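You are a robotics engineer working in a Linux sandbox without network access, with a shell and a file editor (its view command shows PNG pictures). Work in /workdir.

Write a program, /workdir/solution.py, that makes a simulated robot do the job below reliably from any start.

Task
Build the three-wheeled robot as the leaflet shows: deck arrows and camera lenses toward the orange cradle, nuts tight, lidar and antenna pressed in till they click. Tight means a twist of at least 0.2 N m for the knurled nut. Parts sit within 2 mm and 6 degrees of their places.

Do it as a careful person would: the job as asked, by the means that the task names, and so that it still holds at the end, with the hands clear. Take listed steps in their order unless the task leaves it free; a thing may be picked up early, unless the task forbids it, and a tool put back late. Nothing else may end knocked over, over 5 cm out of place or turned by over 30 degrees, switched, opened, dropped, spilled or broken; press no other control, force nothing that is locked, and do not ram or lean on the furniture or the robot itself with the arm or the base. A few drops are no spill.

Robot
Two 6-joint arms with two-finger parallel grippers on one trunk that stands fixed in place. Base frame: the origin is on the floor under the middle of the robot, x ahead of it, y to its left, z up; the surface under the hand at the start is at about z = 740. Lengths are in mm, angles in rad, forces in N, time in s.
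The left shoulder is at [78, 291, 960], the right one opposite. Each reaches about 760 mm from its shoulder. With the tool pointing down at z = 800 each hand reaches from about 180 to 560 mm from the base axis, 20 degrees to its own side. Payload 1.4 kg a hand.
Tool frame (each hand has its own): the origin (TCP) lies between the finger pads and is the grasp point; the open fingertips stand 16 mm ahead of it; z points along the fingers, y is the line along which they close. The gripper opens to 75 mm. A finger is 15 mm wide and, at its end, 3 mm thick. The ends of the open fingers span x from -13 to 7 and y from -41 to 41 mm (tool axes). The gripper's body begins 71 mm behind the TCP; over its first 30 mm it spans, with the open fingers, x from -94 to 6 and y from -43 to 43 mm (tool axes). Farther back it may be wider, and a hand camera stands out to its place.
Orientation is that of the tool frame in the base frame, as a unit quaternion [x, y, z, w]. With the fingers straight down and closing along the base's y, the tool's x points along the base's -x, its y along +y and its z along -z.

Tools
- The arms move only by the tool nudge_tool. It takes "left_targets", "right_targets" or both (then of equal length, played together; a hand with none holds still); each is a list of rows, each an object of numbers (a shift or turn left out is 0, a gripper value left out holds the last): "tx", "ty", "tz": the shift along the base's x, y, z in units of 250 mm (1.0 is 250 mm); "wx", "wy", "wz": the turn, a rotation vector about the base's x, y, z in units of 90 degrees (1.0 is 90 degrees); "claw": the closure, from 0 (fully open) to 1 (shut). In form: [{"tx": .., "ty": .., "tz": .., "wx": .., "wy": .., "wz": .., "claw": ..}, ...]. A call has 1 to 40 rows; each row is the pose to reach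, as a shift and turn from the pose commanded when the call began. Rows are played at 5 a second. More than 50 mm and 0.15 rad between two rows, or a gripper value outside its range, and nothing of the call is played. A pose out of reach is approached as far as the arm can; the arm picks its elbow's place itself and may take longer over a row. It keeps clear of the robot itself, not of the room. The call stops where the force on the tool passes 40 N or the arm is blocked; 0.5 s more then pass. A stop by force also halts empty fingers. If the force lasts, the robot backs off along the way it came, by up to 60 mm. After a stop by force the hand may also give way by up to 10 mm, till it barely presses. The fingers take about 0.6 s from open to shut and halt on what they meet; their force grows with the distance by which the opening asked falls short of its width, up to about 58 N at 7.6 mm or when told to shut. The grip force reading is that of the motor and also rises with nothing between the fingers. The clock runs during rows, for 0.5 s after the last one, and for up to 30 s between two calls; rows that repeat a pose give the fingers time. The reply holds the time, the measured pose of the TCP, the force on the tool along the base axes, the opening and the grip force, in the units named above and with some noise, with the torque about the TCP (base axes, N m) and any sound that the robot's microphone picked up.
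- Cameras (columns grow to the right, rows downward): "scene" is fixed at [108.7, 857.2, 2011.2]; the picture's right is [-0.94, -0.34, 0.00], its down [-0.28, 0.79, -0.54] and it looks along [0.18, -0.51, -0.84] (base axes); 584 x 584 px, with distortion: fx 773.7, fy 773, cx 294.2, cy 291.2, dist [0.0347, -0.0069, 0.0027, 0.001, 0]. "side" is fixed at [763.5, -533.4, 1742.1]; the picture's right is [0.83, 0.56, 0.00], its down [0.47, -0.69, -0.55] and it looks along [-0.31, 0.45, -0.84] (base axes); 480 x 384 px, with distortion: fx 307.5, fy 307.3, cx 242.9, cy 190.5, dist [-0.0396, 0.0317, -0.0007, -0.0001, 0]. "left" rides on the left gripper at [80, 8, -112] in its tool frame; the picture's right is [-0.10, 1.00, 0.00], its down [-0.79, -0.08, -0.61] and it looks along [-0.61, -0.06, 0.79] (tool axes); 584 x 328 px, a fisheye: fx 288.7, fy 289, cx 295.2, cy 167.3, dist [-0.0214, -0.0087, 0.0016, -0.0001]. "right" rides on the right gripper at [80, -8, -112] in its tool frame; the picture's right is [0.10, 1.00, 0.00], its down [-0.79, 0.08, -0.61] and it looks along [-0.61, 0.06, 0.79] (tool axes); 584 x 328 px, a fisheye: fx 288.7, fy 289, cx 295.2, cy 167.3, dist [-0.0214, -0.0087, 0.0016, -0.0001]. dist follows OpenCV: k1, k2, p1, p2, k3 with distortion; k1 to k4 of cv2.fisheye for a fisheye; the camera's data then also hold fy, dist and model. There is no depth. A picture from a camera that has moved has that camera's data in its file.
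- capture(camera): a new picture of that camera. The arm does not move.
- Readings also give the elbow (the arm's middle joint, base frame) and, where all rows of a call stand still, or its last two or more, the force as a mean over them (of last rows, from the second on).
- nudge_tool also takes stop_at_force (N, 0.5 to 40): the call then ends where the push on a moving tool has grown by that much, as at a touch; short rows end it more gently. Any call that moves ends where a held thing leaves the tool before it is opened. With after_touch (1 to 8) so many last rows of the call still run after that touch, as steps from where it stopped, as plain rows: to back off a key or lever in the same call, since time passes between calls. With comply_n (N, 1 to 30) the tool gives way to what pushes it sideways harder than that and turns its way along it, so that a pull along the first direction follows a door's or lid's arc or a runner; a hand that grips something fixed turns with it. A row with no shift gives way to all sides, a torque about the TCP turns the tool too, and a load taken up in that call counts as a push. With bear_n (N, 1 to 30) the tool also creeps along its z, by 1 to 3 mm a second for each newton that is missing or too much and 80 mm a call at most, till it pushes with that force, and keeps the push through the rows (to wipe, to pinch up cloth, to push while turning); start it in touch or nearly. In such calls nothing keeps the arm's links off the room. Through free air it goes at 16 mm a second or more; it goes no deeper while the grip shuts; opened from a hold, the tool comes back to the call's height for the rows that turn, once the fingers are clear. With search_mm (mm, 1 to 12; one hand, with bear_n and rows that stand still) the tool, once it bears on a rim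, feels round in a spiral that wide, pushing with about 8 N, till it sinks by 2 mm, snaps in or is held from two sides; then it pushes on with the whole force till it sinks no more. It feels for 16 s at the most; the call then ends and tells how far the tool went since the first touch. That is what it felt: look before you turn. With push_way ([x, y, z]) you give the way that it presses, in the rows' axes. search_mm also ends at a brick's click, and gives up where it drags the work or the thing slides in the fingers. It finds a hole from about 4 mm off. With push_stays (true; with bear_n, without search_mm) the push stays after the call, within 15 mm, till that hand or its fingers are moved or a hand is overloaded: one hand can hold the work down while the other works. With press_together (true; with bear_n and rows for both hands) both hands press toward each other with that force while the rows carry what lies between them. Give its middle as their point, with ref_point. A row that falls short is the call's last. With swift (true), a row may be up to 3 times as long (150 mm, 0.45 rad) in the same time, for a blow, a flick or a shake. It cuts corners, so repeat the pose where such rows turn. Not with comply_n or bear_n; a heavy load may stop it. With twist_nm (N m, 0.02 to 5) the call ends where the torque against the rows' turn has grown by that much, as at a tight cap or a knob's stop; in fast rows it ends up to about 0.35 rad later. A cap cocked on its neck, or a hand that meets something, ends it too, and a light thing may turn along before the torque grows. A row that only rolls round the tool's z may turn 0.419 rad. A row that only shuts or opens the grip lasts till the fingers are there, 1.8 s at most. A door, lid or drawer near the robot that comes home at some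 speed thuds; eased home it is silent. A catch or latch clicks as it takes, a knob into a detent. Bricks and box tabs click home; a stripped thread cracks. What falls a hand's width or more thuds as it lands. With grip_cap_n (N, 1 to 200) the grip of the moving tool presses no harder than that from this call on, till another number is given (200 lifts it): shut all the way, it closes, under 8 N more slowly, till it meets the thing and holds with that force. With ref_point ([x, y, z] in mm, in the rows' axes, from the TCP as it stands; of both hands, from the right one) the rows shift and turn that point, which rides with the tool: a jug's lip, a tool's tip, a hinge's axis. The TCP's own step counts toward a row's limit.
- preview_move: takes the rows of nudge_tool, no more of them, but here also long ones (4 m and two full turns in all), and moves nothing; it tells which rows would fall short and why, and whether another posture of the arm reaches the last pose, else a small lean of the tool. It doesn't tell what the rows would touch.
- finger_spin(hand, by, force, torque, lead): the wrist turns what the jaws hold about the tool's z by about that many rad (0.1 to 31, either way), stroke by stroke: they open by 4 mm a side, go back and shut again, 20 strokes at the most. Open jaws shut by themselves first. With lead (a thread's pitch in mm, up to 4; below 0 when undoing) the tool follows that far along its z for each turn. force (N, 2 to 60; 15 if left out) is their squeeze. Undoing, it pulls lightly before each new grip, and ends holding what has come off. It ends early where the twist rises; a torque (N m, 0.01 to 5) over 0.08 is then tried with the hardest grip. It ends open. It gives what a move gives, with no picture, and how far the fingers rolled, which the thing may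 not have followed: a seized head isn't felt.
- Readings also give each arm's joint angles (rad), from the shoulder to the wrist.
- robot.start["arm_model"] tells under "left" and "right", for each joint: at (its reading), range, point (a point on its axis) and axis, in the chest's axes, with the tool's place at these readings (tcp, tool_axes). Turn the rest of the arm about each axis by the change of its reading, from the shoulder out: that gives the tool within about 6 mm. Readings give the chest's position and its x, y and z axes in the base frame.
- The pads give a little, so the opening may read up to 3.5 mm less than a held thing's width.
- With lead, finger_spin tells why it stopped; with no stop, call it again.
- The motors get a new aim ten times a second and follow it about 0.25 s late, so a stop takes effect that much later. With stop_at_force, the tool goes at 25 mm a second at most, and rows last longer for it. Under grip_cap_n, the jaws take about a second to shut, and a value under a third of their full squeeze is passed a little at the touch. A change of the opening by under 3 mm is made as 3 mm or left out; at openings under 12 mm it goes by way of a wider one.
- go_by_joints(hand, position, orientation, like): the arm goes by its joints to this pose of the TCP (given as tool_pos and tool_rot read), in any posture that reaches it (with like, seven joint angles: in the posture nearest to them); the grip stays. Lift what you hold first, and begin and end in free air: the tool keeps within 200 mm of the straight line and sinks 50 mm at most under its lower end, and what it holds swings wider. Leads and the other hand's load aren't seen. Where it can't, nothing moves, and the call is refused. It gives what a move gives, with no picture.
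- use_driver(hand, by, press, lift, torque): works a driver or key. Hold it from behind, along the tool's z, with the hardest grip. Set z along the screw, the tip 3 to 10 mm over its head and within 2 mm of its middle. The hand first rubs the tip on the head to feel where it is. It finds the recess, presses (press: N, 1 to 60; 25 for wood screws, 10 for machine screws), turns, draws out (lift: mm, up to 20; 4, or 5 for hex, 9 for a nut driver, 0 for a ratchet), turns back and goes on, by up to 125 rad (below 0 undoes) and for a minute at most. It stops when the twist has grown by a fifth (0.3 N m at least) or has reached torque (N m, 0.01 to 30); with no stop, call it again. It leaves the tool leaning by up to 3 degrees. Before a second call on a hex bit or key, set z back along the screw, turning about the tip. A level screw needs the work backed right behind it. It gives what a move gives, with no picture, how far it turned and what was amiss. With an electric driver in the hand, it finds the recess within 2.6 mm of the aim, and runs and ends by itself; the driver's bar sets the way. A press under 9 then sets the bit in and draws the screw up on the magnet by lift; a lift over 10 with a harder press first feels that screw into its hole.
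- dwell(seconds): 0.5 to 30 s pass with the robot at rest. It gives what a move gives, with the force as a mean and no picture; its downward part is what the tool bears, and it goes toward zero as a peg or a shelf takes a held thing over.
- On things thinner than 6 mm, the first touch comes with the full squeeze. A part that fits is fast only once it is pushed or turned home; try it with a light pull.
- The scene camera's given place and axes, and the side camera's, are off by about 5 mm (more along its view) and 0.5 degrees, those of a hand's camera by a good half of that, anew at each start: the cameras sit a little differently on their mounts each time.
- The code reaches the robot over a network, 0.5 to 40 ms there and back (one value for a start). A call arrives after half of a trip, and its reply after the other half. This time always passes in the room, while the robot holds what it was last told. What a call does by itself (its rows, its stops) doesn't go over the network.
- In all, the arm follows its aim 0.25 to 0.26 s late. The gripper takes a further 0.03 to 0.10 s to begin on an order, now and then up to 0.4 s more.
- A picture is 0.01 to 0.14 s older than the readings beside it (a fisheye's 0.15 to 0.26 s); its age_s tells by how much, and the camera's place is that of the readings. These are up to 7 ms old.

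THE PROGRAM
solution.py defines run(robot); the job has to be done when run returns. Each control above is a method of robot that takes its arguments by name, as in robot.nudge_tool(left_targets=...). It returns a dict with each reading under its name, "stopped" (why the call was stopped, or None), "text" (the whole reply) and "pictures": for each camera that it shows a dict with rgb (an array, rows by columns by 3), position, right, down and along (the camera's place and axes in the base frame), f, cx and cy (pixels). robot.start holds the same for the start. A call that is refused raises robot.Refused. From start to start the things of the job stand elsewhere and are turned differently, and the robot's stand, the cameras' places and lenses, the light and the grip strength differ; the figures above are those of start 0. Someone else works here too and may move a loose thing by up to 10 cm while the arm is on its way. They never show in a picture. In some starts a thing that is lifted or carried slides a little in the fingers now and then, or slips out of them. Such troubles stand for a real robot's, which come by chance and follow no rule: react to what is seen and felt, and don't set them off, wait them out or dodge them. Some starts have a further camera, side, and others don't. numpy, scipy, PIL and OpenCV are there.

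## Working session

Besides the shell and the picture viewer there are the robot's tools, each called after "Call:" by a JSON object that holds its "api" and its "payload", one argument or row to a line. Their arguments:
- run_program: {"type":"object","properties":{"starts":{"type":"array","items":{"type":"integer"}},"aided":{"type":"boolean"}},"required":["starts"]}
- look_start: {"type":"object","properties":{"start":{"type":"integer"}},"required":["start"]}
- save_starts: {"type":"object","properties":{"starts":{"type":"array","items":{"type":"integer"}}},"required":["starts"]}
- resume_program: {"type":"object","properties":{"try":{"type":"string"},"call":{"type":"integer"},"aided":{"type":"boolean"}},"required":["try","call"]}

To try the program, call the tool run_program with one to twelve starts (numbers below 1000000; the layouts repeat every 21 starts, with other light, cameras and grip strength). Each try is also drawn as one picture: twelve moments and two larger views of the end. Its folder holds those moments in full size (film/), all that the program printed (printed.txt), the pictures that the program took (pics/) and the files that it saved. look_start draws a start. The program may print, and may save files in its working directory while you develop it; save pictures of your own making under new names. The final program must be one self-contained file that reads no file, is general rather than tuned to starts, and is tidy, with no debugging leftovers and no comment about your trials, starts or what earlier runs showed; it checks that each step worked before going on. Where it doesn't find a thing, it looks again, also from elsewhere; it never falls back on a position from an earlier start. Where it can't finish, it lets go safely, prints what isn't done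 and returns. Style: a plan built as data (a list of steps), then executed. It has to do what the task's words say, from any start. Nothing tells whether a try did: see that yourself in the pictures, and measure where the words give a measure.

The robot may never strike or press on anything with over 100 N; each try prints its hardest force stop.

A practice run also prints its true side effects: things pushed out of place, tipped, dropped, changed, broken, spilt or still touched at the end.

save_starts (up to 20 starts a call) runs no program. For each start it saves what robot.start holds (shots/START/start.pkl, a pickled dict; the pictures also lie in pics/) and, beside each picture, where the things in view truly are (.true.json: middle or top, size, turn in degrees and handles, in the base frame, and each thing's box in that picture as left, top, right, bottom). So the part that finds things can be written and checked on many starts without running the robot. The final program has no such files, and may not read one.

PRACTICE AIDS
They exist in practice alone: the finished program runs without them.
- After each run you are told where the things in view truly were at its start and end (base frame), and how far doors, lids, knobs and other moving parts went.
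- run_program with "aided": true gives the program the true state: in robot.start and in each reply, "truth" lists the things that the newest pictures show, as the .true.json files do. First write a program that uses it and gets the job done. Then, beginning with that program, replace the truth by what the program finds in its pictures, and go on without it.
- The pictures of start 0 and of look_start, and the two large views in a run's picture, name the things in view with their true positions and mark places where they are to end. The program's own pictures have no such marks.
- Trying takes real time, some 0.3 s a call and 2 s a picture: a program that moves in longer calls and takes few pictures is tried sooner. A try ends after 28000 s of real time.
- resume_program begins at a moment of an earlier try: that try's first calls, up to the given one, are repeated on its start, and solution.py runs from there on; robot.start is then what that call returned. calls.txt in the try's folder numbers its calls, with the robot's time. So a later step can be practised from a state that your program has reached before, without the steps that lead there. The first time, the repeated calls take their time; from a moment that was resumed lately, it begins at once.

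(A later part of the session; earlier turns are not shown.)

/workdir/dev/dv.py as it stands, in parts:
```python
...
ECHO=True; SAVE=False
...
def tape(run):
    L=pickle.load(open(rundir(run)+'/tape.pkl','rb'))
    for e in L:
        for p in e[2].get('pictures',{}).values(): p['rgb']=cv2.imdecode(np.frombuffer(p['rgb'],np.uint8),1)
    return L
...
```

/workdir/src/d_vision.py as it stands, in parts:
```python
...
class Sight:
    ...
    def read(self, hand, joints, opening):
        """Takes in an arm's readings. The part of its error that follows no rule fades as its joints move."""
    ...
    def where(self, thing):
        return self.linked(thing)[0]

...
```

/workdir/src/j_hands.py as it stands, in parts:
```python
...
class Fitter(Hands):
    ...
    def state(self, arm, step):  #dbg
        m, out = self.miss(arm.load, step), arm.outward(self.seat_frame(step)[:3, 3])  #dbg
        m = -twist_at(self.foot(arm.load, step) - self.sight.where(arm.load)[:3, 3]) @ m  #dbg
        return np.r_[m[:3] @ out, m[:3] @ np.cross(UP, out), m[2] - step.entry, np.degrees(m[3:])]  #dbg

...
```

```bash
cd /workdir && cat src/h_eyes.py src/g_space.py
```

```text
# ---------------------------------------------------------------- looking

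KIT = {"lower": 1, "upper": 1, "battery": 1, "computer": 1, "drive": 3, "long": 3, "nut": 3,
       "lidar": 1, "stereo": 1, "antenna": 1, "short": 3}
DECKS, SPACERS = ("lower", "upper"), ("short", "long")
SWEEP = [(-120, 170), (-130, 440), (70, 470), (230, 420), (190, 150)]
# Turns after which a drive unit or a block looks much the same from afar.
WHEEL_ROLLS = turn("x", np.arange(6) * np.pi / 6)
BLOCK_ROLLS = (turn("y", np.arange(4) * np.pi / 2)[:, None] @ HALF_TURNS).reshape(-1, 4, 4)
UPSIDE_DOWN_ODDS = {"nut": 0.15, "lidar": -0.05}  # These two are top-heavy.


class Eyes:
    """Takes the cameras where they are needed, and keeps the list of bodies true to what they show."""

    def __init__(self, rig):
        self.rig, self.sight, self.album, self.chassis, self.hints = rig, rig.sight, [], None, {}

    def parts(self, kind):
        return [body for body in self.sight.bodies if body.kind == kind]

    def missing(self):
        return [kind for kind, count in KIT.items() for _ in range(count - len(self.parts(kind)))]

    def keep(self, count):
        """Drops all but the last pictures."""
        while len(self.album) > count:
            self.sight.forget(self.album.pop(0))

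    def shoot(self, camera):
        """A new picture, by which the camera's place is corrected from what is built so far.

        If that fits badly, arm and work may stand further from their places than was thought.
        """
        sight, picture = self.sight, self.rig.capture(camera)
        self.album.append(picture)
        self.keep(30)
        built = [body for body in sight.bodies if body is self.chassis or body.seated and body.kind in DECKS]
        prior, trials, areas = sight.belief, [], np.array([sight.presence(picture, body)[1] for body in built])
        for doubt in (0, 0.3, 0.8) if camera in HANDS and areas.sum() > 2500 else (0,):
            sight.belief = prior.copy()
            if doubt:
                sight.doubt(camera, doubt ** 2)
                self.jostle(4 * doubt, 4 * doubt)
            shares = [max(sight.fit(picture, body) or 0, 0.44) for body in built]
            trials.append((shares @ areas / (areas.sum() + 1) - 0.1 * doubt ** 0.25, sight.belief))
            if doubt: note("  doubt", camera, doubt, shares, areas, [trial[0] for trial in trials])  #dbg
            if trials[-1][0] > 0.53:
                break
        sight.belief = max(trials, key=lambda trial: trial[0])[1]
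        return picture

    def jostle(self, distance, degrees):
        """Allows for what is built having shifted and turned in the jig, in which it has some play."""
        built = [self.chassis, *(body for body in self.sight.bodies if body.seated)]
        self.sight.nudge(built, np.zeros(3), spread(distance, distance, 0.02, 0.02, 0.02, degrees))

    def look(self, arm, target, near, far, slope, **wishes):
        travel(arm, Space(arm).viewpoint(np.array(target, float), near, far, slope, **wishes))
        return self.shoot(arm.hand)

    def look_again(self, target, pictures, slope):
        """A close picture of the target from another side than these pictures."""
        views = [unit(self.sight.where(picture)[:3, 2] * (1, 1, 0)) for picture in pictures]
        return self.look(self.nearest_arm(target), target, 170, 300, slope, unlike=views)

    def nearest_arm(self, point):
        return min(self.rig.arms.values(), key=lambda arm: norm(arm_base(arm.hand) - point) + 1000 * bool(arm.load))

    def spot_chassis(self, pictures):
        """Takes the best of several tries at fitting the chassis to these two pictures, if it fits both."""
        sight, found, trials = self.sight, [], []
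        spots = shift(*np.mgrid[250:700:10, -300:300:10].reshape(2, -1), BENCH) @ STATION
        for order in (pictures, pictures[::-1]):
            search = Search(sight, order[:1])
            likeliest = spots[np.argsort(-search.merit("station", spots, 400)[0])[:300]]
            found += [(frame, order) for frame in search.distinct("station", likeliest, 80, 1, 2)]
        prior, chassis = sight.belief.copy(), sight.add("station", sight.station, np.eye(6))
        for frame, order in 2 * found:
            sight.belief = prior.copy()
            sight.belief.put(chassis, frame, spread(35, 35, 0.01, 0.01, 0.01, 8))
            shares = [sight.fit(picture, chassis) or 0 for picture in order]
            trials.append((sum(shares) * all(shares), sight.belief))
        share, sight.belief = max([(0, prior), *trials], key=lambda trial: trial[0])
        if share:
            self.chassis = chassis
        else:
            sight.forget(chassis)

    def calibrate(self):
        """Finds the chassis, and learns from it how the arms and cameras truly stand."""
        sight = self.sight
        for heading in (1.05, 1.25, 0.85, 1.1):
            pictures = []
            for arm in self.rig.arms.values():
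                travel(arm, PARKED[arm.hand] + (SIDE[arm.hand] * heading, 0, 0, 0, 0, 0))
                pictures.append(self.shoot(arm.hand))
            for picture in pictures:
                for finger in sight.fingers[picture.camera][:2]:
                    sight.fit(picture, finger)
            self.spot_chassis(pictures)
            if self.chassis:
                break
        else:
            raise Trouble("the chassis is not to be seen")
        sight.station = sight.where(self.chassis) @ STATION
        for arm in self.rig.arms.values():
            for roll, slope in ((-70, 60), (0, 75), (70, 45)):
                target = carry(sight.where(self.chassis), (0, 0, 40))
                picture = self.look(arm, target, 270, 340, slope, roll=radians(roll))
                for finger in sight.fingers[arm.hand][:2]:
                    sight.fit(picture, finger)
        sight.station = sight.where(self.chassis) @ STATION
        self.chassis.kind, self.chassis.shape = "chassis", SHAPES["chassis"]
        for kind, frame in (("jig", sight.where(self.chassis)), ("racks", sight.station)):
            sight.tie(sight.add(kind, frame, np.eye(6)), self.chassis, frame, spread(0.3, 0.3, 0.1, 0.01, 0.01, 0.05))
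        Search(sight, self.album).find("leaflet")

    def sweep(self):
        """Pictures of the whole bench."""
        for arm in self.rig.arms.values():
            for x, y in SWEEP:
                target = carry(self.sight.station, (x, -SIDE[arm.hand] * y, 0))
                with suppress(Trouble):
                    self.look(arm, target + self.sight.random.normal(size=3) * (20, 20, 0), 300, 460, 60)
            travel(arm, PARKED[arm.hand])
        for camera in self.rig.fixed_cameras:
            self.shoot(camera)

    def search(self):
        """Looks in the pictures at hand for whatever is not known; tells whether all is known then."""
        search = Search(self.sight, self.album, self.hints)
        for kind in ["leaflet"] * (not self.parts("leaflet")) + self.missing():
            search.find(kind)
            note("found", kind, [self.sight.where(body)[:3, 3] for body in self.parts(kind)[-1:]])  #dbg
        return not self.missing()

    def survey(self):
        for _ in range(2):
            self.sweep()
            if self.search():
                break
        self.rig.floor = BENCH
        self.keep(0)

    def check(self, picture, *wanted):
        """Fits the loose parts that are near in the picture and looks for any that are gone; tells whether none was."""
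        sight, gone = self.sight, []
        for body in sorted(sight.bodies, key=lambda body: -body.shape.radius):
            if body.kind in KIT and not body.seated and not body.hand:
                gain, area = sight.presence(picture, body)
                if body in wanted or area > 300:
                    unlike = gain < -0.8
                    share = sight.fit(picture, body, 0.68 if unlike else 0.4)
                    if unlike and not share or share == 0 and (gain < 0.3 or body in wanted):
                        gone.append(body)
            elif body in wanted:
                sight.fit(picture, body, 0.4)
        if gone:
            self.relocate(gone)
        return not gone

    def relocate(self, bodies):
        """Looks for these parts anew: first round where they were, then all over the bench."""
        places = [self.sight.where(body)[:3, 3] for body in bodies]
        note("relocate", [body.kind for body in bodies], places)  #dbg
        for body in bodies:
            self.sight.forget(body)
        self.keep(1)
        self.rig.floor = BENCH + 60
        for place in places[:3]:
            ways = []
            for slope in (70, 45):
                picture = self.look(self.nearest_arm(place), (*place[:2], BENCH + 20), 300, 420, slope, unlike=ways)
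                ways.append(self.sight.where(picture)[:3, 2])
        if self.search():
            self.rig.floor = BENCH
        else:
            self.survey()

    def inspect(self, body):
        """Tells by two close looks which way up a part lies that may have rolled or tipped over."""
        sight, pictures, wheel, body.doubtful = self.sight, [], body.kind == "drive", False
        for slope in (55, 40):
            pictures.append(self.look_again(carry(sight.where(body), body.shape.middle), pictures, slope))
        prior, frame, trials = sight.belief, sight.where(body), [(0.5, sight.belief)]
        rolling = np.r_[0, 0, 0, frame[:3, 0]] * radians(10) * wheel
        doubt = spread(2.5, 2.5, 1.5, 2, 2, 3) + np.outer(rolling, rolling)
        for guess in frame @ body.shape.about_middle(WHEEL_ROLLS if wheel else BLOCK_ROLLS):
            guess = guess @ turn("x", np.pi * (wheel and guess[2, 2] < 0))
            guess[2, 3] += np.subtract(*Search.lift(body.kind, np.array([frame, guess])))
            sight.belief = prior.copy()
            sight.belief.put(body, guess, doubt, {body: np.eye(6)})
            share = np.mean([sight.fit(picture, body, 0.3) or 0 for picture in pictures])
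            gains, areas = np.array([sight.presence(picture, body) for picture in pictures]).T
            odds = UPSIDE_DOWN_ODDS.get(body.kind, -0.15) * (guess[2, 2] < -0.7)
            trials.append((share + 0.13 * gains @ areas / (areas.sum() + 1) + odds, sight.belief))
            note("  inspect", guess[2, :3], share, gains, trials[-1][0])  #dbg
        sight.belief = max(trials, key=lambda trial: trial[0])[1]
        body.faced &= norm(twist_between(frame, sight.where(body))[3:]) < 1
        note("inspected", body.kind, frame[2, :3], sight.where(body)[2, :3])  #dbg

    def face(self, body):
        """Tells the stereo camera's front from its back, and its top from its bottom, by the strip under its lenses."""
        sight, evidence, inverted, ways = self.sight, 0, False, []
        patches = np.array([[(11.65, y, z) for y in np.linspace(-half, half, 9) for z in heights]
                            for half, heights in ((25, (3.5, 5.5, 7.5)), (12, (17.5, 19.5, 21.5)))])
        for _ in range(4):
            frame = sight.where(body)
            picture = self.look(self.nearest_arm(frame[:3, 3]), carry(frame, body.shape.middle), 200, 340, 40,
                                unlike=[frame[:3, 1]] * 3 + ways)
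            if not self.check(picture, body):
                return
            camera = inverse(sight.where(body)) @ sight.where(picture)
            side = np.sign(camera[0, 3])
            points = carry(inverse(camera), patches * (side, 1, 1))
            pixels, depth = picture.pixels(points), norm(points, axis=2)
            clear = sight.cast(picture, unit(points).reshape(-1, 3))[0].reshape(depth.shape)
            seen = picture.shows(pixels) & (clear > depth - 2)
            if seen.mean(1).min() > 0.4:
                strip, panel = (np.median(row[mask]) for row, mask in zip(sample(picture.tones, pixels)[..., 0], seen))
                inverted = strip < 0.55 * panel
                front = 1 if inverted else np.clip(np.log(strip / panel) / 0.2 - 1, -1, 1)
                evidence += side * front * abs(unit(camera[:3, 3])[0])
                note("face", side, np.log(strip / panel), evidence, camera[:3, 3])  #dbg
            if abs(evidence) > 0.45:
                break
            ways = [sight.where(picture)[:3, 2]]
        flip = turn("x", np.pi * inverted) @ turn("z", np.pi * (evidence < 0))
        sight.belief.values[body] = sight.where(body) @ body.shape.about_middle(flip)
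        body.faced = True
# ---------------------------------------------------------------- room to move

FAR = 45.0
PARKED = {hand: np.array([-0.45 * SIDE[hand], -0.15, 1.75, 1.2, 0, 0]) for hand in HANDS}


class Space:
    """What one arm must keep clear of: the bench, the bodies that it does not hold, and further balls."""

    def __init__(self, arm, skip=(), balls=np.zeros((0, 4))):
        self.arm, self.balls, self.things = arm, balls, []
        for body in arm.sight.bodies:
            if body.hand != arm.hand and body not in skip:
                frame = arm.sight.where(body)
                corners = carry(frame, body.shape.corners)
                self.things.append((body.shape, inverse(frame), corners.min(0) - FAR, corners.max(0) + FAR))

    @classmethod
    def beside(cls, arm, postures=None, skip=()):
        """The space that the other arm leaves, where it is and where it is going to be."""
        other = arm.rig.other(arm)
        balls = other.balls(np.array([other.joints, *([] if postures is None else postures)]), loaded=False)
        coarse = np.concatenate([balls[:, :-11:9], balls[:, -11:]], 1)
        return cls(arm, skip, coarse.reshape(-1, 4) + (0, 0, 0, 14 if postures is None else 32))

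    def gaps(self, balls, floor=None):
        """How far each ball is from everything, up to FAR."""
        flat = balls.reshape(-1, 4).astype(np.float32)
        middles, radii = flat[:, :3], flat[:, 3]
        gaps = np.minimum(middles[:, 2] - radii - (floor or self.arm.rig.floor), FAR)
        lows, highs = (middles - radii[:, None]).T.copy(), (middles + radii[:, None]).T.copy()
        lowest, highest = lows.min(1), highs.max(1)

        def within(low, high):
            if (lowest > high).any() or (highest < low).any():
                return []
            return np.flatnonzero(((highs > low[:, None]) & (lows < high[:, None])).all(0))

        for shape, back, low, high in self.things:
            near = within(low, high)
            if len(near):
                gaps[near] = np.minimum(gaps[near], shape.distance(carry(back, middles[near])) - radii[near])
        if len(self.balls):
            reach = self.balls[:, 3:] + FAR
            near = within((self.balls[:, :3] - reach).min(0), (self.balls[:, :3] + reach).max(0))
            if len(near):
                apart = (cdist(middles[near], self.balls[:, :3]) - self.balls[:, 3]).min(1)
                gaps[near] = np.minimum(gaps[near], apart - radii[near])
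        return gaps.reshape(balls.shape[:-1])

    def clearance(self, postures, opening=None, loaded=True):
        """The least gap at each posture. The robot guards its trunk by the aims, so these keep off it too."""
        arm = self.arm
        gaps = self.gaps(arm.balls(postures, opening, loaded)).min(-1)
        aimed = tool_at(arm.hand, postures + arm.reading - arm.joints)
        near = aimed[:, 0, 3] < 350
        if near.any():
            balls = placed(aimed[near], hand_balls(arm.hand, arm.opening if opening is None else opening)[::-3])
            trunk = SHAPES["trunk"].distance(balls[..., :3].reshape(-1, 3)).reshape(len(balls), -1) - balls[..., 3]
            gaps[near] = np.minimum(gaps[near], trunk.min(1) - 12)
        return gaps

    def route(self, goal, opening=None, wanted=22):
        """Joint angles from here to the goal, straight or by way of higher postures."""
        arm, random = self.arm, self.arm.sight.random
        start = arm.joints
        ends = self.clearance(np.array([start, goal]), opening)

        def raised(joints, height):
            higher = arm.joints_for(shift(z=height) @ arm.tool_at(joints))
            return higher if np.isfinite(arm.strain(higher)) else joints - (0, height / 450, 0, 0, 0, 0)

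        def drawn_in(joints, share):
            return joints + share * (np.r_[joints[0], PARKED[arm.hand][1:4], joints[4:]] - joints)

        ways = [[], *([raised(start, a), raised(goal, b)] for a, b in
                      ((50, 50), (100, 50), (50, 100), (100, 100), (160, 100), (100, 160), (160, 160), (220, 220)))]
        ways += [[raised(start, height), drawn_in(start, share), drawn_in(goal, share), raised(goal, height)]
                 for share in (0.6, 1) for height in (50, 120)]
        ways += [[start + (aside, -0.1, 0, 0, 0, 0), drawn_in(start, 0.7) + (aside, 0, 0, 0, 0, 0), raised(goal, 100)]
                 for aside in (-0.25, 0.25)]
        ways += [[raised(start, random.uniform(0, 120)),
                  drawn_in((start + goal) / 2, random.random()) + random.normal(0, 0.3, 6),
                  raised(goal, random.uniform(0, 120))] for _ in range(25)]
        best, best_lack = None, np.inf
        for way in ways:
            if way and not np.isfinite(arm.strain(np.array(way))[1:-1]).all():
                continue
            corners = np.array([start, *way, goal])
            counts = (abs(np.diff(corners, axis=0)) @ (550, 550, 400, 250, 170, 110) / 25).astype(int) + 1
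            path = np.vstack([np.linspace(a, b, n + 1)[1:] for a, b, n in zip(corners, corners[1:], counts)])
            places = arm.tool_at(np.vstack([start, path]))[:, :3, 3]
            run = np.cumsum(norm(np.diff(places, axis=0), axis=1))
            needed = np.minimum(wanted, np.minimum(ends[0] + 0.25 * run, ends[1] + 0.25 * (run[-1] - run)) - 2)
            lack = (needed - self.clearance(path, opening)).max()
            if lack < best_lack:
                best, best_lack = corners[1:], lack
            if lack <= 0:
                break
        if best_lack > 0.45 * wanted:
            raise Trouble(f"the {arm.hand} arm finds no way")
        return best

    def viewpoint(self, target, near, far, slope, unlike=(), roll=None, wanted=24):
        """A posture whose camera sees the target from about this slope, and from another side than these directions."""
        arm, count = self.arm, 4000
        low, high = np.array([(-25, -25, -45, -100, 19, -16), (25, 62, 45, 100, 29, 16)])
        heading, tilt, side, rolled, up, across = radians(arm.sight.random.uniform(low, high, (count, 6))).T
        heading += np.arctan2(*(target - arm_base(arm.hand))[1::-1])
        tools = turn("z", heading) @ turn("y", np.pi - tilt) @ turn("x", side) @ turn("z", rolled)
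        ways = (tools @ turn("y", -up) @ turn("x", across))[:, :3, 2]
        distance = arm.sight.random.uniform(near, far, count)
        tools[:, :3, 3] = target - ways * distance[:, None] - tools[:, :3, :3] @ (80, -8 * SIDE[arm.hand], -112)
        postures = arm.joints_for(tools)
        cost = (arm.strain(postures) + distance / 120 + 0.2 * norm(postures - arm.joints, axis=1)
                + ((np.arcsin(-ways[:, 2]) - radians(slope)) / 0.35) ** 2)
        cost += sum(3 * (ways @ other) ** 2 for other in unlike)
        cost += 0 if roll is None else 4 * (postures[:, 5] - roll) ** 2
        order, best, least = np.argsort(cost)[:np.isfinite(cost).sum()], None, np.inf
        for first in range(0, min(len(order), 1200), 60):
            chunk = order[first:first + 60]
            if cost[chunk[0]] > least:
                break
            lines = target - ways[chunk, None] * np.linspace(45, distance[chunk], 14).T[..., None]
            hidden = self.gaps(np.concatenate([lines, np.full(lines.shape[:2] + (1,), 6)], -1), BENCH).min(1) < 0
            total = np.where(self.clearance(postures[chunk]) > wanted, cost[chunk] + 4 * hidden, np.inf)
            if total.min() < least:
                best, least = chunk[total.argmin()], total.min()
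        if best is None:
            raise Trouble(f"the {arm.hand} hand finds no place to look from")
        return postures[best]


def park(arm):
    arm.reset()
    if abs(arm.joints - PARKED[arm.hand]).max() > 0.1:
        arm.follow(Space.beside(arm).route(PARKED[arm.hand]))


def travel(arm, goal, opening=None):
    """Takes the arm to this posture; the other one makes way if need be."""
    if not np.isfinite(goal).all():
        raise Trouble(f"the {arm.hand} arm does not reach that far")
    arm.reset()
    other, path, widest = arm.rig.other(arm), None, max(arm.opening, opening or 0)
    if Space.beside(other, goal[None]).clearance(other.joints[None])[0] > 20:
        with suppress(Trouble):
            path = Space.beside(arm).route(goal, widest)
    if path is None:
        park(other)
        path = Space.beside(arm).route(goal, widest)
    arm.follow(path, opening=opening)
```

```bash
cd /workdir && cat src/f_arm.py; cat dev/dv.py
```

```text
# ---------------------------------------------------------------- moving the arms

OPEN, SHUT = 75.0, 1.0
BEND = radians(14)  # The most by which the elbow follows in one row.
STIFFNESS = np.array([80.0, 80, 80, 10, 10, 10])
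# How far the joints trail their aims: against their motion, then for each N m of load against their motion and at rest.
DRAG = radians([0.36, 0.29, 0.2, 0.78, 0.78, 0.78])
LOADED_DRAG = radians([0, 0.14, 0.18, 0.55, 1.1, 0])
DROOP = radians([0, -0.03, -0.05, -0.27, -0.86, 0])
SCATTER = radians([0.06, 0.15, 0.12, 0.15, 0.12, 0.12])


class Trouble(Exception):
    """Something did not go as meant; the step may be tried again."""


def backed(tools, distance):
    """The tool poses drawn back as nearly straight up as the open fingers can without sweeping sideways."""
    closing = tools[..., :3, 1]
    return pose(at=distance * unit(UP - closing * closing[..., 2:])) @ tools


class Friction:
    """Learns how far an arm's joints trail their aims: factors on drag and droop, and the weight in the hand."""

    def __init__(self, hand):
        self.hand, self.factors = hand, np.r_[np.ones(12), 0]
        self.cov = np.diag(np.repeat([0.15, 0.5, 0], [6, 6, 1]) ** 2)

    def terms(self, joints, ways):
        load, lift = gravity_load(self.hand, joints), jacobian(self.hand, joints, tool_at(self.hand, joints)[:3, 3])[2]
        return np.c_[np.diag(ways * (DRAG + LOADED_DRAG * abs(load))), np.diag(DROOP * load), lift / 1000 / STIFFNESS]

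    def lag(self, joints, ways=0):
        return self.terms(joints, ways) @ self.factors

    def weigh(self, weight):
        self.factors[-1], self.cov[-1], self.cov[:, -1] = weight, 0, 0
        self.cov[-1, -1] = (0.5 * weight) ** 2

    def learn(self, joints, ways, lag):
        """Takes in the lags after a slow move. Folding the arm hardly moves the tool, and is followed loosely."""
        moved, folding = ways != 0, radians([0, 0.35, -0.8, 0.65, 0, 0])
        terms = self.terms(joints, ways)[moved]
        noise = (np.diag(1.7 * SCATTER) ** 2 + np.outer(folding, folding))[moved][:, moved]
        surprise = np.clip(lag[moved] - terms @ self.factors, -0.025, 0.025)
        gain = self.cov @ terms.T @ np.linalg.inv(terms @ self.cov @ terms.T + noise)
        self.factors += gain @ surprise
        self.cov += np.diag(np.repeat([0.015, 0.05, 0], [6, 6, 1]) ** 2) - gain @ terms @ self.cov


class Arm:
    """Drives one arm by its joints. Friction makes each joint trail its aim, so the aim leads by as much."""

    def __init__(self, rig, hand):
        self.rig, self.sight, self.hand = rig, rig.sight, hand
        self.aim, self.friction, self.stopped = self.reading, Friction(hand), False

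    @property
    def reading(self):
        return self.sight.postures[self.hand].joints

    @property
    def joints(self):
        return self.sight.joints(self.hand)

    @property
    def tool(self):
        return self.sight.tool(self.hand)

    @property
    def opening(self):
        return self.sight.openings[self.hand]

    @property
    def load(self):
        return next((body for body in self.sight.bodies if body.hand == self.hand), None)

    def read(self, name):
        return self.rig.reply[f"{self.hand}_{name}"]

    def joints_for(self, tools):
        return joints_for(self.hand, inverse(self.sight.stand(self.hand)) @ tools, self.sight.longer(self.hand))

    def tool_at(self, joints):
        return self.sight.stand(self.hand) @ tool_at(self.hand, joints, self.sight.longer(self.hand))

    def jacobian(self, point):
        stand, longer = self.sight.stand(self.hand), self.sight.longer(self.hand)
        return twist_axes(stand) @ jacobian(self.hand, self.joints, carry(inverse(stand), point), longer)

    def give(self, point):
        """How far the aims have to lead for each newton with which this point is to push down."""
        return -self.jacobian(point)[2] / 1000 / STIFFNESS

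    def outward(self, point):
        return unit((point - arm_base(self.hand)) * (1, 1, 0))

    def room(self, joints):
        """How far each joint is from its limits, the elbow also from full stretch."""
        read = joints - self.sight.belief.values[self.hand, "zero"]
        room = np.minimum(np.minimum(read, joints) - JOINT_LOW, JOINT_HIGH - np.maximum(read, joints))
        room[..., 2] = np.minimum(room[..., 2], read[..., 2] - 0.42)
        return room

    def strain(self, joints):
        """A cost for postures near the joints' limits or at full stretch; infinite beyond."""
        room = self.room(joints)
        cost = (np.maximum(0.3 - room, 0) ** 2).sum(-1) * 15
        return np.where((room > 0.07).all(-1), cost, np.inf)

    def balls(self, joints, opening=None, loaded=True):
        """The balls of hand, load and arm at these postures."""
        local = hand_balls(self.hand, self.opening if opening is None else opening)
        if loaded and self.load:
            shape = self.load.shape
            skin = carry(self.sight.belief.values[self.load], shape.skin[:int(20 + 2 * shape.radius)])
            local = np.vstack([local, np.c_[skin, np.full(len(skin), 3)]])
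        links = link_balls(self.hand, joints)
        links[..., :3] = carry(self.sight.stand(self.hand), links[..., :3])
        return np.concatenate([placed(self.tool_at(joints), local), links], -2)

    def play(self, rows, openings, **options):
        """Plays rows of aims, and the openings given by row. A stop puts the aims of both arms where the arms are."""
        rows = np.clip(rows, np.maximum(JOINT_LOW + 0.01, (-9, -9, 0.33, -9, -9, -9)), JOINT_HIGH - 0.01)
        for first in range(0, len(rows), 40):
            start, targets = tool_at(self.hand, self.aim), []
            for row, self.aim in enumerate(rows[first:first + 40], first):
                twist = twist_between(start, tool_at(self.hand, self.aim)) / np.repeat([250, np.pi / 2], 3)
                targets.append(dict(zip(("tx", "ty", "tz", "wx", "wy", "wz"), twist.tolist())))
                if openings.get(row) is not None:
                    targets[-1]["claw"] = float(np.clip(1 - openings[row] / OPEN, 0, 1))
            reply = self.rig.take_in(self.rig.robot.nudge_tool(**{self.hand + "_targets": targets}, **options))
            short = [key for key in reply if "out of reach" in key]
            if reply["stopped"] or short:
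                trailing = 0 if reply["stopped"] else self.sight.postures[self.hand].factors[self.hand, "play"]
                other = self.rig.other(self)
                self.aim, self.stopped = self.reading + self.friction.lag(self.joints, trailing), True
                other.aim, other.stopped = other.reading if reply["stopped"] else other.aim, True
                raise Trouble(f"the {self.hand} arm was stopped: {reply['stopped'] or short[0]}")

    def send(self, aims, pace=47, opening=None):
        """Plays these aims at this pace, in mm a row. The fingers move from half way on."""
        rows, last = [], self.aim
        for aim in aims:
            tools = tool_at(self.hand, np.linspace(last, aim, 9))
            speed = 8 * norm([twist_between(a, b).reshape(2, 3) for a, b in zip(tools, tools[1:])], axis=2).max(0)
            count = int(max(speed[0] / pace, speed[1] / min(0.14, pace / 150), abs(aim - last)[2] / BEND)) + 1
            rows += list(np.linspace(last, aim, count + 1)[1:])
            last = aim
        rows += [last] * (pace > 20)
        self.play(rows, {max(len(rows) - 2, 0) // 2: opening})

    def lead(self, path):
        """Aims that take the true joints along the path, and the way that each joint goes last."""
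        play = self.sight.postures[self.hand].factors[self.hand, "play"]
        last, lag, ways, aims = self.joints, self.aim - self.reading, np.zeros(6), []
        for goal in path:
            moving = abs(goal - last) > 2e-4
            ways, play = (np.where(moving, np.sign(goal - last), old) for old in (ways, play))
            wanted = np.where(moving, self.friction.lag(goal, ways), lag)
            if not aims:
                turning = np.where(moving, self.friction.lag(last, ways), lag) - lag
                aims += [self.aim + 0.85 * turning] * bool((abs(turning) > 0.007).any())
            aims.append(goal - self.sight.joint_error(self.sight.factors(self.hand, goal, play)) + wanted)
            last, lag = goal, wanted
        return aims, ways

    def follow(self, path, pace=47, touching=False, opening=None, push=0):
        """Moves the true joints along the path; slowly in free air, this also teaches how much they trail."""
        before, (aims, ways) = self.reading, self.lead(path)
        self.send(np.array(aims + aims[-1:]) + push, pace, opening)
        if pace <= 20 and not touching:
            self.friction.learn(self.joints, ways * ((self.reading - before) * ways > 0.002), self.aim - self.reading)

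    def swing(self, path, opening):
        """Sets the fingers and goes along the path at a posture a row, aiming wide of the bends that the arm cuts."""
        aims = self.lead([*(path[1:-1] - 0.55 * np.diff(path, 2, axis=0)), path[-1]])[0]
        self.play([*aims, aims[-1]], {0: opening}, swift=True)

    def line(self, goal, step=12):
        """Joint angles along the straight way to this pose of the tool."""
        start = self.tool
        twist = twist_between(start, goal)
        count = int(max(norm(twist[:3]) / step, norm(twist[3:]) / 0.1)) + 1
        path = self.joints_for(np.array([twisted(start, twist * (k + 1) / count) for k in range(count)]))
        if not np.isfinite(path).all():
            raise Trouble(f"the {self.hand} arm does not reach that far")
        return path

    def rise(self, height, pace=20):
        """Draws the hand back by this much, or as far as it reaches."""
        path = self.joints_for((shift(z=np.linspace(0, height, 8)[1:]) @ self.tool) if self.load
                               else np.array([backed(self.tool, part * height / 7) for part in range(1, 8)]))
        reached = (self.room(path) > 0.03).all(1)
        by_shoulder = [] if reached.all() else [self.joints - (0, height / 500, 0, 0, 0, 0)]
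        self.follow([*path[reached], *by_shoulder], pace)

    def settle(self, goal, weights, tries, touching=False, usable=range(6)):
        """Brings the tool so near the goal that the weighted twist is under 1, moving as few joints as will do."""
        for _ in range(tries):
            miss = weights @ twist_between(self.tool, goal)
            if norm(miss) < 1:
                return True
            slopes = weights @ self.jacobian(self.tool[:3, 3])
            choices = []
            subsets = (itertools.combinations(usable, count + 1) for count in range(len(usable)))
            for chosen in map(list, itertools.chain(*subsets)):
                step, part = np.zeros(6), slopes[:, chosen]
                step[chosen] = np.linalg.solve(part.T @ part + 30 * np.eye(len(chosen)), part.T @ miss)
                choices.append((norm(miss - slopes @ step) ** 2 + norm(part * SCATTER[chosen]) ** 2, step))
            self.follow([self.joints + min(choices, key=lambda choice: choice[0])[1]], 10, touching)
        return norm(weights @ twist_between(self.tool, goal)) < 1

    def relax(self):
        """Puts each aim in the middle of its joint's dead band, so that the hand stays put when it lets go."""
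        self.send([self.reading + self.friction.lag(self.joints)], pace=15)

    def reset(self):
        """Makes the aim known again after a stop, by sending the arm to where it is."""
        if self.stopped:
            robot, aim = self.rig.robot, self.reading
            place, rotation, angles = (list(self.read(name)) for name in ("tool_pos", "tool_rot", "joint angles"))
            with suppress(robot.Refused):
                self.rig.take_in(robot.go_by_joints(hand=self.hand, position=place, orientation=rotation, like=angles))
                self.aim, self.stopped = aim, False

    def grip(self, opening):
        self.play([self.aim] * 2, {0: opening})


class Rig:
    """The robot: its readings, its cameras and its two arms."""

    def __init__(self, robot):
        self.robot, self.sight, self.clicks, self.floor = robot, Sight(), 0, BENCH + 140
        self.troubles = Trouble, robot.Refused, ValueError, LookupError
        self.take_in(robot.start)
        self.arms = {hand: Arm(self, hand) for hand in HANDS}
        self.fixed_cameras = [camera for camera in ("scene", "side") if camera in robot.start["pictures"]]

    def take_in(self, reply):
        """Reads the joints, made finer by the tool's pose, which is rounded less."""
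        for hand in HANDS:
            read, side = reply[hand + "_joint angles"], SIDE[hand]
            joints = np.array([side * read[0], read[1], read[3], read[4], side * (read[5] - np.pi / 2), side * read[6]])
            tool = pose(Rotation.from_quat(reply[hand + "_tool_rot"]).as_matrix(), reply[hand + "_tool_pos"])
            weights = 1 / np.repeat([0.14, 0.001], 3)
            slopes = jacobian(hand, joints, tool[:3, 3]) * weights[:, None]
            miss = twist_between(tool_at(hand, joints), tool) * weights
            joints += np.linalg.solve(slopes.T @ slopes + np.eye(6) / 0.0004 ** 2, slopes.T @ miss)
            self.sight.read(hand, joints, reply[hand + "_gripper_width"])
        self.reply, self.still = reply, False
        self.clicks += "snap" in reply["text"] or "click" in reply["text"]
        if (extra := [line for line in reply["text"].split("\n") if not line.startswith(("left_", "right_", "chest", "t:", "stops so far", "left joints", "right joints"))]): note("TEXT", extra)  #dbg
        return reply

    def rest(self):
        """Lets the joints come to rest."""
        if not self.still:
            self.take_in(self.robot.dwell(seconds=0.5))
            self.still = True

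    def capture(self, camera):
        self.rest()
        return self.sight.take(camera, self.robot.capture(camera=camera)["pictures"][camera])

    def other(self, arm):
        return next(other for other in self.arms.values() if other is not arm)


import os; os.environ["OPENBLAS_NUM_THREADS"]="1"
import sys,pickle,glob,json,time,os
sys.path.insert(0,'/workdir/dev')
for f in sorted(glob.glob('/workdir/src/*.py'))+['/workdir/dev/tail.py']: exec(compile(open(f).read(),f,'exec'))
from base import runlog,pics,load,things,save
ECHO=True; SAVE=False
Builder=globals().get('Builder',Hands)
def rundir(run):
    a=str(run).split('_'); return glob.glob(f'/workdir/runs/{int(a[0]):03d}_'+('start'+a[1] if len(a)>1 else '*'))[0]
def tape(run):
    L=pickle.load(open(rundir(run)+'/tape.pkl','rb'))
    for e in L:
        for p in e[2].get('pictures',{}).values(): p['rgb']=cv2.imdecode(np.frombuffer(p['rgb'],np.uint8),1)
    return L
def state(run,n): return thaw(open(f'{rundir(run)}/state_{n}.bin','rb').read())
class Replay:
    """feeds the recorded replies in order, whatever is asked"""
    class Refused(Exception): pass
    class End(BaseException): pass
    def __init__(s,L,i=0,stop=None): s.L=L; s.i=i; s.start=L[i][2]; s.stop=stop or len(L)-1
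    def __getattr__(s,name):
        def call(**kw):
            if s.i>=s.stop: raise Replay.End()
            s.i+=1; e=s.L[s.i]
            assert e[0]==name and set(e[1])>={k for k in kw if 'targets' in k} and e[1].get('camera')==kw.get('camera'),(s.i,e[0],list(e[1]),name,list(kw))
            return e[2]
        return call
def rd(S,r):
    for h in HANDS:
        q=np.array(r[h+'_joint angles']); s=SIDE[h]; q=np.array([s*q[0],q[1],q[3],q[4],s*(q[5]-np.pi/2),s*q[6]])
        S.read(h,q,r[h+'_gripper_width'])
def draw(S,pic,bodies,sc=2,label=''):
    im=cv2.resize((255*(pic.rgb/255.)**.75).astype(np.uint8),None,fx=sc,fy=sc,interpolation=cv2.INTER_CUBIC)
    for b in bodies:
        e=S.edges(pic,b,1500)
        if e is None: continue
        for p,t in zip(e.pixels,e.trust):
            x,y=np.round((p+.5)*sc-.5).astype(int); im[y:y+1+(sc>2),x:x+1+(sc>2)]=(0,255,0) if t>.9 else (255,0,255)
    cv2.putText(im,str(label),(4,14),0,.5,(255,255,0),1); return im
def sheet(ims,cols,path='/workdir/tmp/a.png'):
    H=max(i.shape[0] for i in ims);W=max(i.shape[1] for i in ims); m=np.zeros(((len(ims)+cols-1)//cols*H,cols*W,3),np.uint8)
    for k,i in enumerate(ims): m[k//cols*H:k//cols*H+i.shape[0],k%cols*W:k%cols*W+i.shape[1]]=i
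    save(path,m)
def truthpose(t):
    n=t['name']; c=np.array(t['centre']); Y=turn('z',radians(t['yaw'])); P=pose(at=c)@Y
    if n=='drive unit': return 'drive',P@turn('y',-radians(min(t['tilt'],11.5)))@shift(6)
    if 'spacer' in n: return n.split()[0],P@turn('x',radians(t['tilt']))
    if 'deck' in n: return n.split()[0],P@turn('z',-np.pi/2)@shift(z=-t['size'][2]/2)
    k={'robot battery':'battery','robot computer':'computer','stereo camera':'stereo','knurled nut':'nut'}[n]
    return k,P@turn('z',-np.pi/2)@shift(z=-t['size'][2]/2)
CENTRES={0:(425,-20),4:(475,-70),6:(475,30)}
def centre(lay):
    if lay%21 in CENTRES: return CENTRES[lay%21]
    c=[t['centre'] for t in things(lay%21) if t['name']=='upper deck'][0]; return c[0]-45,c[1]+235

def views(run):
    """yields (index, camera, picture data, last readings) and every reading in between via cb"""
    L=tape(run); return L
class Feed:
    """walks a tape: readings go into the rig, pictures are returned"""
    class Refused(Exception): pass
    def __init__(s,run,rig=None,i=0):
        s.L=tape(run); s.i=i; s.start=s.L[0][2]; s.rig=rig or Rig(s); s.S=s.rig.sight
    def next(s):
        while s.i+1<len(s.L):
            s.i+=1; n,kw,r,_=s.L[s.i]
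            if n=='capture': return s.S.take(kw['camera'],r['pictures'][kw['camera']])
            if 'refused' not in r: s.rig.take_in(r)
def last_state(run):
    return state(run,max(int(f.split('_')[-1][:-4]) for f in glob.glob(rundir(run)+'/state_*.bin')))
def start_of(run): return int(rundir(run).split('start')[-1])
```

```bash
cd /workdir && cat > tmp/k1.py <<'EOF'
exec(open('/workdir/dev/dv.py').read()); ECHO=False
np.set_printoptions(precision=1,suppress=True,linewidth=200)
L=tape('051_7')
for i in range(606,614):
    n,kw,r,_=L[i]
    print(i,n,{k:(len(v) if isinstance(v,list) else v) for k,v in kw.items()}, r.get('right_tool_pos'), r.get('right_force'), r.get('right_ft_torque'), r.get('right_joint angles'), r.get('left_tool_pos'))
print(L[611][2]['text'])
for row in L[611][1]['right_targets']: print({k:round(v*(250 if k[0]=='t' else 90),0) for k,v in row.items()})
E=state('051_7',594); S=E.sight
for b in S.bodies: print(b.kind,S.where(b)[:3,3],b.seated)
EOF
python tmp/k1.py; ls runs/051_start7 runs/051_start7/film; sed -n 292,398p src/j_hands.py
```

```text
606 nudge_tool {'right_targets': 2} [461.2, 115.8, 768.2] [-0.6, -0.5, -1.2] [0.0, -0.03, 0.01] [0.642, 1.073, 0.0, 1.253, 0.175, 0.838, -0.593] [297.9, 421.0, 1037.3]
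607 nudge_tool {'right_targets': 2} [461.0, 116.0, 768.4] [0.1, 0.7, -0.2] [-0.02, 0.03, -0.02] [0.642, 1.073, 0.0, 1.253, 0.173, 0.838, -0.593] [297.8, 421.0, 1037.2]
608 nudge_tool {'right_targets': 10} [461.7, 115.7, 814.9] [0.1, -0.7, -3.2] [0.01, -0.07, -0.03] [0.641, 0.979, 0.0, 1.236, 0.279, 0.838, -0.595] [297.7, 421.1, 1037.0]
609 dwell {'seconds': 0.5} [461.6, 115.6, 815.0] [-1.0, 0.1, -2.6] [0.05, -0.05, -0.05] [0.641, 0.979, 0.0, 1.236, 0.281, 0.838, -0.595] [297.6, 421.1, 1037.0]
610 capture {'camera': 'right'} None None None None None
611 nudge_tool {'right_targets': 23} [497.7, -354.2, 798.1] [-2.3, 1.1, 2.8] [-0.08, 1.06, -0.21] [-0.199, 0.634, 0.0, 2.506, -1.183, 1.377, 0.031] [297.8, 420.9, 1036.7]
612 go_by_joints {'hand': 'left', 'position': 3, 'orientation': 4, 'like': 7} [497.8, -354.2, 797.7] [-2.3, 1.8, 2.9] [-0.07, 0.98, -0.15] [-0.199, 0.632, 0.0, 2.505, -1.176, 1.377, 0.031] [297.9, 420.6, 1036.7]
613 go_by_joints {'hand': 'right', 'position': 3, 'orientation': 4, 'like': 7} [497.9, -353.8, 797.9] [-0.2, 0.9, 3.8] [-0.07, 0.84, -0.12] [-0.197, 0.632, 0.0, 2.505, -1.176, 1.377, 0.031] [297.9, 420.6, 1036.7]
t: 980.8
left_tool_pos: [297.8, 420.9, 1036.7]
left_tool_rot: [-0.199, 0.962, 0.055, 0.177]
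left_force: [0.4, 0.0, 0.2]
left_mean force: [2.48, -0.05, 1.09]
left_ft_torque: [-0.01, 0.02, -0.01]
left_gripper_width: 75.0
left_gripper_force: 0.1
left_joint angles: [-0.45, -0.173, 0.0, 1.759, 1.183, 1.592, -0.045]
left_elbow: [37.0, 289.0, 1220.0]
right_tool_pos: [497.7, -354.2, 798.1]
right_tool_rot: [0.041, 0.826, 0.034, 0.561]
right_force: [-2.3, 1.1, 2.8]
right_mean force: [-0.55, 0.58, 8.49]
right_ft_torque: [-0.08, 1.06, -0.21]
right_gripper_width: 65.3
right_gripper_force: 50.8
right_joint angles: [-0.199, 0.634, 0.0, 2.506, -1.183, 1.377, 0.031]
right_elbow: [233.0, -335.0, 1173.1]
right joints allow a turn about the tool's z of: [1.92, -2.094]
chest position: [-0.0, 0.2, 959.8]
chest axes: [[1.0, 0.0, 0.0001], [0.0, 1.0, -0.0001], [-0.0001, 0.0001, 1.0]]
stops so far: 1, the hardest at 101 N
stopped in row 23 (right hand): the force on the tool passed its limit at 101 N (the readings are from after the stop); the commanded pose is now the measured one
{'tx': 1.0, 'ty': -2.0, 'tz': 1.0, 'wx': 1.0, 'wy': -0.0, 'wz': 1.0}
{'tx': 2.0, 'ty': -2.0, 'tz': 35.0, 'wx': 1.0, 'wy': -0.0, 'wz': 1.0}
{'tx': 1.0, 'ty': -3.0, 'tz': 68.0, 'wx': 1.0, 'wy': -0.0, 'wz': 1.0}
{'tx': -3.0, 'ty': -7.0, 'tz': 102.0, 'wx': 1.0, 'wy': -0.0, 'wz': 1.0}
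{'tx': 23.0, 'ty': -39.0, 'tz': 104.0, 'wx': 1.0, 'wy': -1.0, 'wz': -6.0}
{'tx': 46.0, 'ty': -74.0, 'tz': 107.0, 'wx': 1.0, 'wy': -2.0, 'wz': -13.0}
{'tx': 65.0, 'ty': -110.0, 'tz': 109.0, 'wx': 1.0, 'wy': -3.0, 'wz': -21.0}
{'tx': 80.0, 'ty': -148.0, 'tz': 111.0, 'wx': 2.0, 'wy': -3.0, 'wz': -28.0}
{'tx': 91.0, 'ty': -187.0, 'tz': 113.0, 'wx': 2.0, 'wy': -4.0, 'wz': -35.0}
{'tx': 97.0, 'ty': -226.0, 'tz': 115.0, 'wx': 3.0, 'wy': -5.0, 'wz': -42.0}
{'tx': 100.0, 'ty': -266.0, 'tz': 117.0, 'wx': 4.0, 'wy': -6.0, 'wz': -50.0}
{'tx': 99.0, 'ty': -305.0, 'tz': 119.0, 'wx': 6.0, 'wy': -7.0, 'wz': -57.0}
{'tx': 93.0, 'ty': -343.0, 'tz': 120.0, 'wx': 7.0, 'wy': -8.0, 'wz': -64.0}
{'tx': 84.0, 'ty': -380.0, 'tz': 122.0, 'wx': 9.0, 'wy': -9.0, 'wz': -71.0}
{'tx': 71.0, 'ty': -416.0, 'tz': 123.0, 'wx': 11.0, 'wy': -10.0, 'wz': -78.0}
{'tx': 55.0, 'ty': -450.0, 'tz': 124.0, 'wx': 13.0, 'wy': -12.0, 'wz': -85.0}
{'tx': 36.0, 'ty': -481.0, 'tz': 125.0, 'wx': 16.0, 'wy': -13.0, 'wz': -92.0}
{'tx': 47.0, 'ty': -483.0, 'tz': 81.0, 'wx': 15.0, 'wy': -13.0, 'wz': -92.0}
{'tx': 50.0, 'ty': -483.0, 'tz': 36.0, 'wx': 15.0, 'wy': -13.0, 'wz': -91.0}
{'tx': 46.0, 'ty': -481.0, 'tz': -7.0, 'wx': 14.0, 'wy': -13.0, 'wz': -91.0}
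{'tx': 34.0, 'ty': -478.0, 'tz': -48.0, 'wx': 14.0, 'wy': -12.0, 'wz': -91.0}
{'tx': 34.0, 'ty': -478.0, 'tz': -48.0, 'wx': 14.0, 'wy': -12.0, 'wz': -91.0}
{'tx': 34.0, 'ty': -478.0, 'tz': -48.0, 'wx': 14.0, 'wy': -12.0, 'wz': -91.0}
trunk [0. 0. 0.] False
chassis [ 527.9 -125.7  739.9] False
jig [ 527.3 -126.3  740. ] False
racks [ 527.3 -126.3  740. ] False
leaflet [ 860.8 -114.7  740.8] False
lower [606.4 204.2 747.3] False
upper [ 571.3 -361.4  752.1] False
battery [365.2 -27.  740.2] False
drive [ 450.2 -124.6  785. ] True
drive [544.4 369.5 761.7] False
long [ 571.2 -464.5  755.6] False
long [ 395.2 -464.7  765.8] False
long [ 417.3 -639.3  766.9] False
nut [ 594.3 -126.3  864.1] True
nut [ 440.5 -540.4  740.9] False
lidar [ 325.  -485.1  741.1] False
antenna [ 616.1 -517.   753.1] False
short [374.5 -83.1 755.3] False
short [ 417.1 -286.3  755.2] False
short [ 451.  -481.9  755.8] False
drive [382.2 401.8 761.7] False
computer [409.5 317.6 741.2] False
stereo [463.3 120.2 739.2] False
runs/051_start7:
calls.txt
film
film.png
notes.txt
pics
printed.txt
solution.py
state_1096.bin
state_1143.bin
state_1299.bin
state_131.bin
state_1371.bin
state_1398.bin
state_1436.bin
state_1465.bin
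state_1480.bin
state_1514.bin
state_1529.bin
state_1638.bin
state_168.bin
state_1699.bin
state_1705.bin
state_1735.bin
state_1750.bin
state_1768.bin
state_302.bin
state_404.bin
state_492.bin
state_594.bin
state_61.bin
state_629.bin
state_67.bin
state_740.bin
state_826.bin
state_953.bin
state_99.bin
state_995.bin
tape.pkl

runs/051_start7/film:
00_0s.png
01_90s.png
02_228s.png
03_443s.png
04_734s.png
05_930s.png
06_1285s.png
07_1645s.png
08_1982s.png
09_2238s.png
10_2488s.png
11_2779s.png
        note("approach", self.state(arm, step), "lean", np.degrees(lean))  #dbg

    def state(self, arm, step):  #dbg
        m, out = self.miss(arm.load, step), arm.outward(self.seat_frame(step)[:3, 3])  #dbg
        m = -twist_at(self.foot(arm.load, step) - self.sight.where(arm.load)[:3, 3]) @ m  #dbg
        return np.r_[m[:3] @ out, m[:3] @ np.cross(UP, out), m[2] - step.entry, np.degrees(m[3:])]  #dbg

    def rub(self, arm, step, level, depth, advance):
        """Rubs the part from side to side and outward under a light push, till it sinks this deep under its level."""
        body, foot = arm.load, self.foot(arm.load, step)
        out, slopes = arm.outward(foot), arm.jacobian(foot)
        side = np.cross(UP, out)
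        ways = np.array([np.r_[out, 0, 0, 0], np.r_[side, 0, 0, 0], np.r_[UP, 0, 0, 0], np.r_[0, 0, 0, UP]]) @ slopes
        outward, across, about = np.zeros((3, 6))
        outward[1:3], across[0] = np.linalg.solve(ways[[0, 2], 1:3], (1, 0)), 1 / ways[1, 0]
        about[[0, 5]] = np.linalg.solve(ways[[1, 3]][:, [0, 5]], (0, 1)) * (step.kind in DECKS)

        def off():
            miss = twist_at(self.foot(body, step) - self.sight.where(body)[:3, 3]) @ self.miss(body, step)
            return -miss[:3] @ out, -miss[:3] @ side

        press, clicks = arm.friction.lag(arm.joints, 1)[1] + radians(0.45), self.rig.clicks
        aim = arm.reading + arm.friction.lag(arm.joints, np.array([0, 0, -0.8 * bool(advance), 0, 0, 0]))
        aim += slopes[2] * -2 / 1000 / STIFFNESS - off()[1] * across
        swing, last, heights, outs = 7, off(), [self.height(body, step)], [-np.inf] * 8
        for count in range(24):
            aloft = bool(advance) and heights[-1] > level + 0.5
            if aloft and count > 3 and heights[-3] - heights[-1] < 0.5:
                level, aloft, press = heights[-1], False, press - radians(0.24)
            press += radians(0.12) * (aloft and count > 0)
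            fall = np.clip(heights[-1] - level - 0.5, 0, 6) if aloft else 1.5 * (heights[-1] < step.entry - 1.8)
            aim[1] = arm.reading[1] + press + fall / -ways[2, 1]
            aim += outward * advance * (np.clip(-2.5 - last[0], 0, 2) + (not aloft))
            wiggle = (-1) ** (count // 2) * radians(2) * (not aloft)
            arm.send([aim + (-1) ** count * swing * across + wiggle * about], pace=4)
            now = off()
            heights.append(self.height(body, step))
            note("  rub", count, self.state(arm, step), "swing", swing, "lag", np.degrees(arm.aim - arm.reading))  #dbg
            if heights[-1] < level - depth or self.rig.clicks > clicks:
                return norm(now) < 5
            outs.append(-np.inf if aloft else now[0])
            if now[0] > 3 or now[0] < outs[-9] + 0.6 or not advance and count > 4:
                break
            swing, last = np.clip(swing + 0.4 * (5.5 - abs(now[1] - last[1])) * (count > 0), 4, 12), now
        return False

    def insert(self, arm, step, move):
        """Carries the part over its seat and gets it started there; gives the cameras that see this."""
        body, drop = arm.load, (move.target - self.seat_frame(step))[2, 3]
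        way = arm.joints_for(shift(z=np.linspace(step.entry + 14 - drop, 0, 4)) @ self.tool_for(body, move.target))
        if not np.isfinite(way).all():
            raise Trouble(f"the {body.name} is not held so that it reaches its seat")
        travel(arm, way[0])
        self.see(arm, [arm.hand])
        cameras = self.watch(arm, step, way[1:])
        for _ in range(4):
            self.approach(arm, step, cameras)
            caught = self.rub(arm, step, step.entry, step.catch, 0.6)
            self.eyes.jostle(0.3, 0.5)
            if caught:
                return cameras
            self.see(arm, cameras)
            note("missed", self.state(arm, step))  #dbg
            if self.engaged(body, step, 2.5, 0.2 if step.finish == "centre" else 2):
                return cameras
            arm.follow(arm.line(shift(z=step.entry + 8 - self.height(body, step)) @ arm.tool), pace=8, touching=True)
            self.see(arm, cameras)
        raise Trouble(f"the {body.name} does not go into its seat")

    def lower(self, arm, step, height, cameras):
        """Straightens the part and slides it down its seat to this height, in strides that grow as long as it follows.

        A spacer wedges on its stud if the soft wrist gives way, so for it the aims lead by a push straight down.
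        """
        body, stalls = arm.load, 0
        stride, force, end = (4, 3, height - 1) if step.kind in SPACERS else (14, 0, height - 4)
        while stalls < 5:
            start, push = self.height(body, step), (force + 2 * stalls) * arm.give(self.foot(body, step))
            stride = min(stride, start - end)
            arm.follow(arm.line(self.aligned(body, step, start - stride), 6), pace=8, touching=True, push=push)
            now = self.height(body, step)
            note("down", self.state(arm, step), now, "to", height, "stride", stride, "lag", np.degrees(arm.aim - arm.reading))  #dbg
            if now < height + 2.5:
                return
            if start - now > max(0.4 * stride, 1.5):
                stride = min(2 * stride, 30)
                continue
            stride, stalls = 8, stalls + 1
            if stalls % 2:
                self.rub(arm, step, now - 2.5, 0, 0)
            else:
                self.see(arm, cameras)

    def centre(self, arm, step, cameras, clicks):
        """Takes the part off the walls of its pocket, and presses it home if it sits tight, as the battery does."""
        body = arm.load
        self.see(arm, cameras)
        note("centre", self.miss(body, step) * np.repeat([1, 57.3], 3))  #dbg
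        if not self.engaged(body, step):
            raise Trouble(f"the {body.name} rides on the rim of its pocket")
        tight = step.kind == "battery"
        high = tight or self.height(body, step) > 1.2
        if norm(self.miss(body, step)[:2]) > 1.1:
            weights = per(1.2, 1.2, 2.5, 0.04, 0.04, 0.04) @ twist_at(self.foot(body, step) - arm.tool[:3, 3])
            arm.settle(self.aligned(body, step, 1.8), weights, 6, touching=True)
            note("centred", self.miss(body, step) * np.repeat([1, 57.3], 3))  #dbg
        for forces in (FORCES[:4], FORCES[2:6]) if tight else (FORCES[:2], FORCES[1:4], FORCES[2:6]):
```

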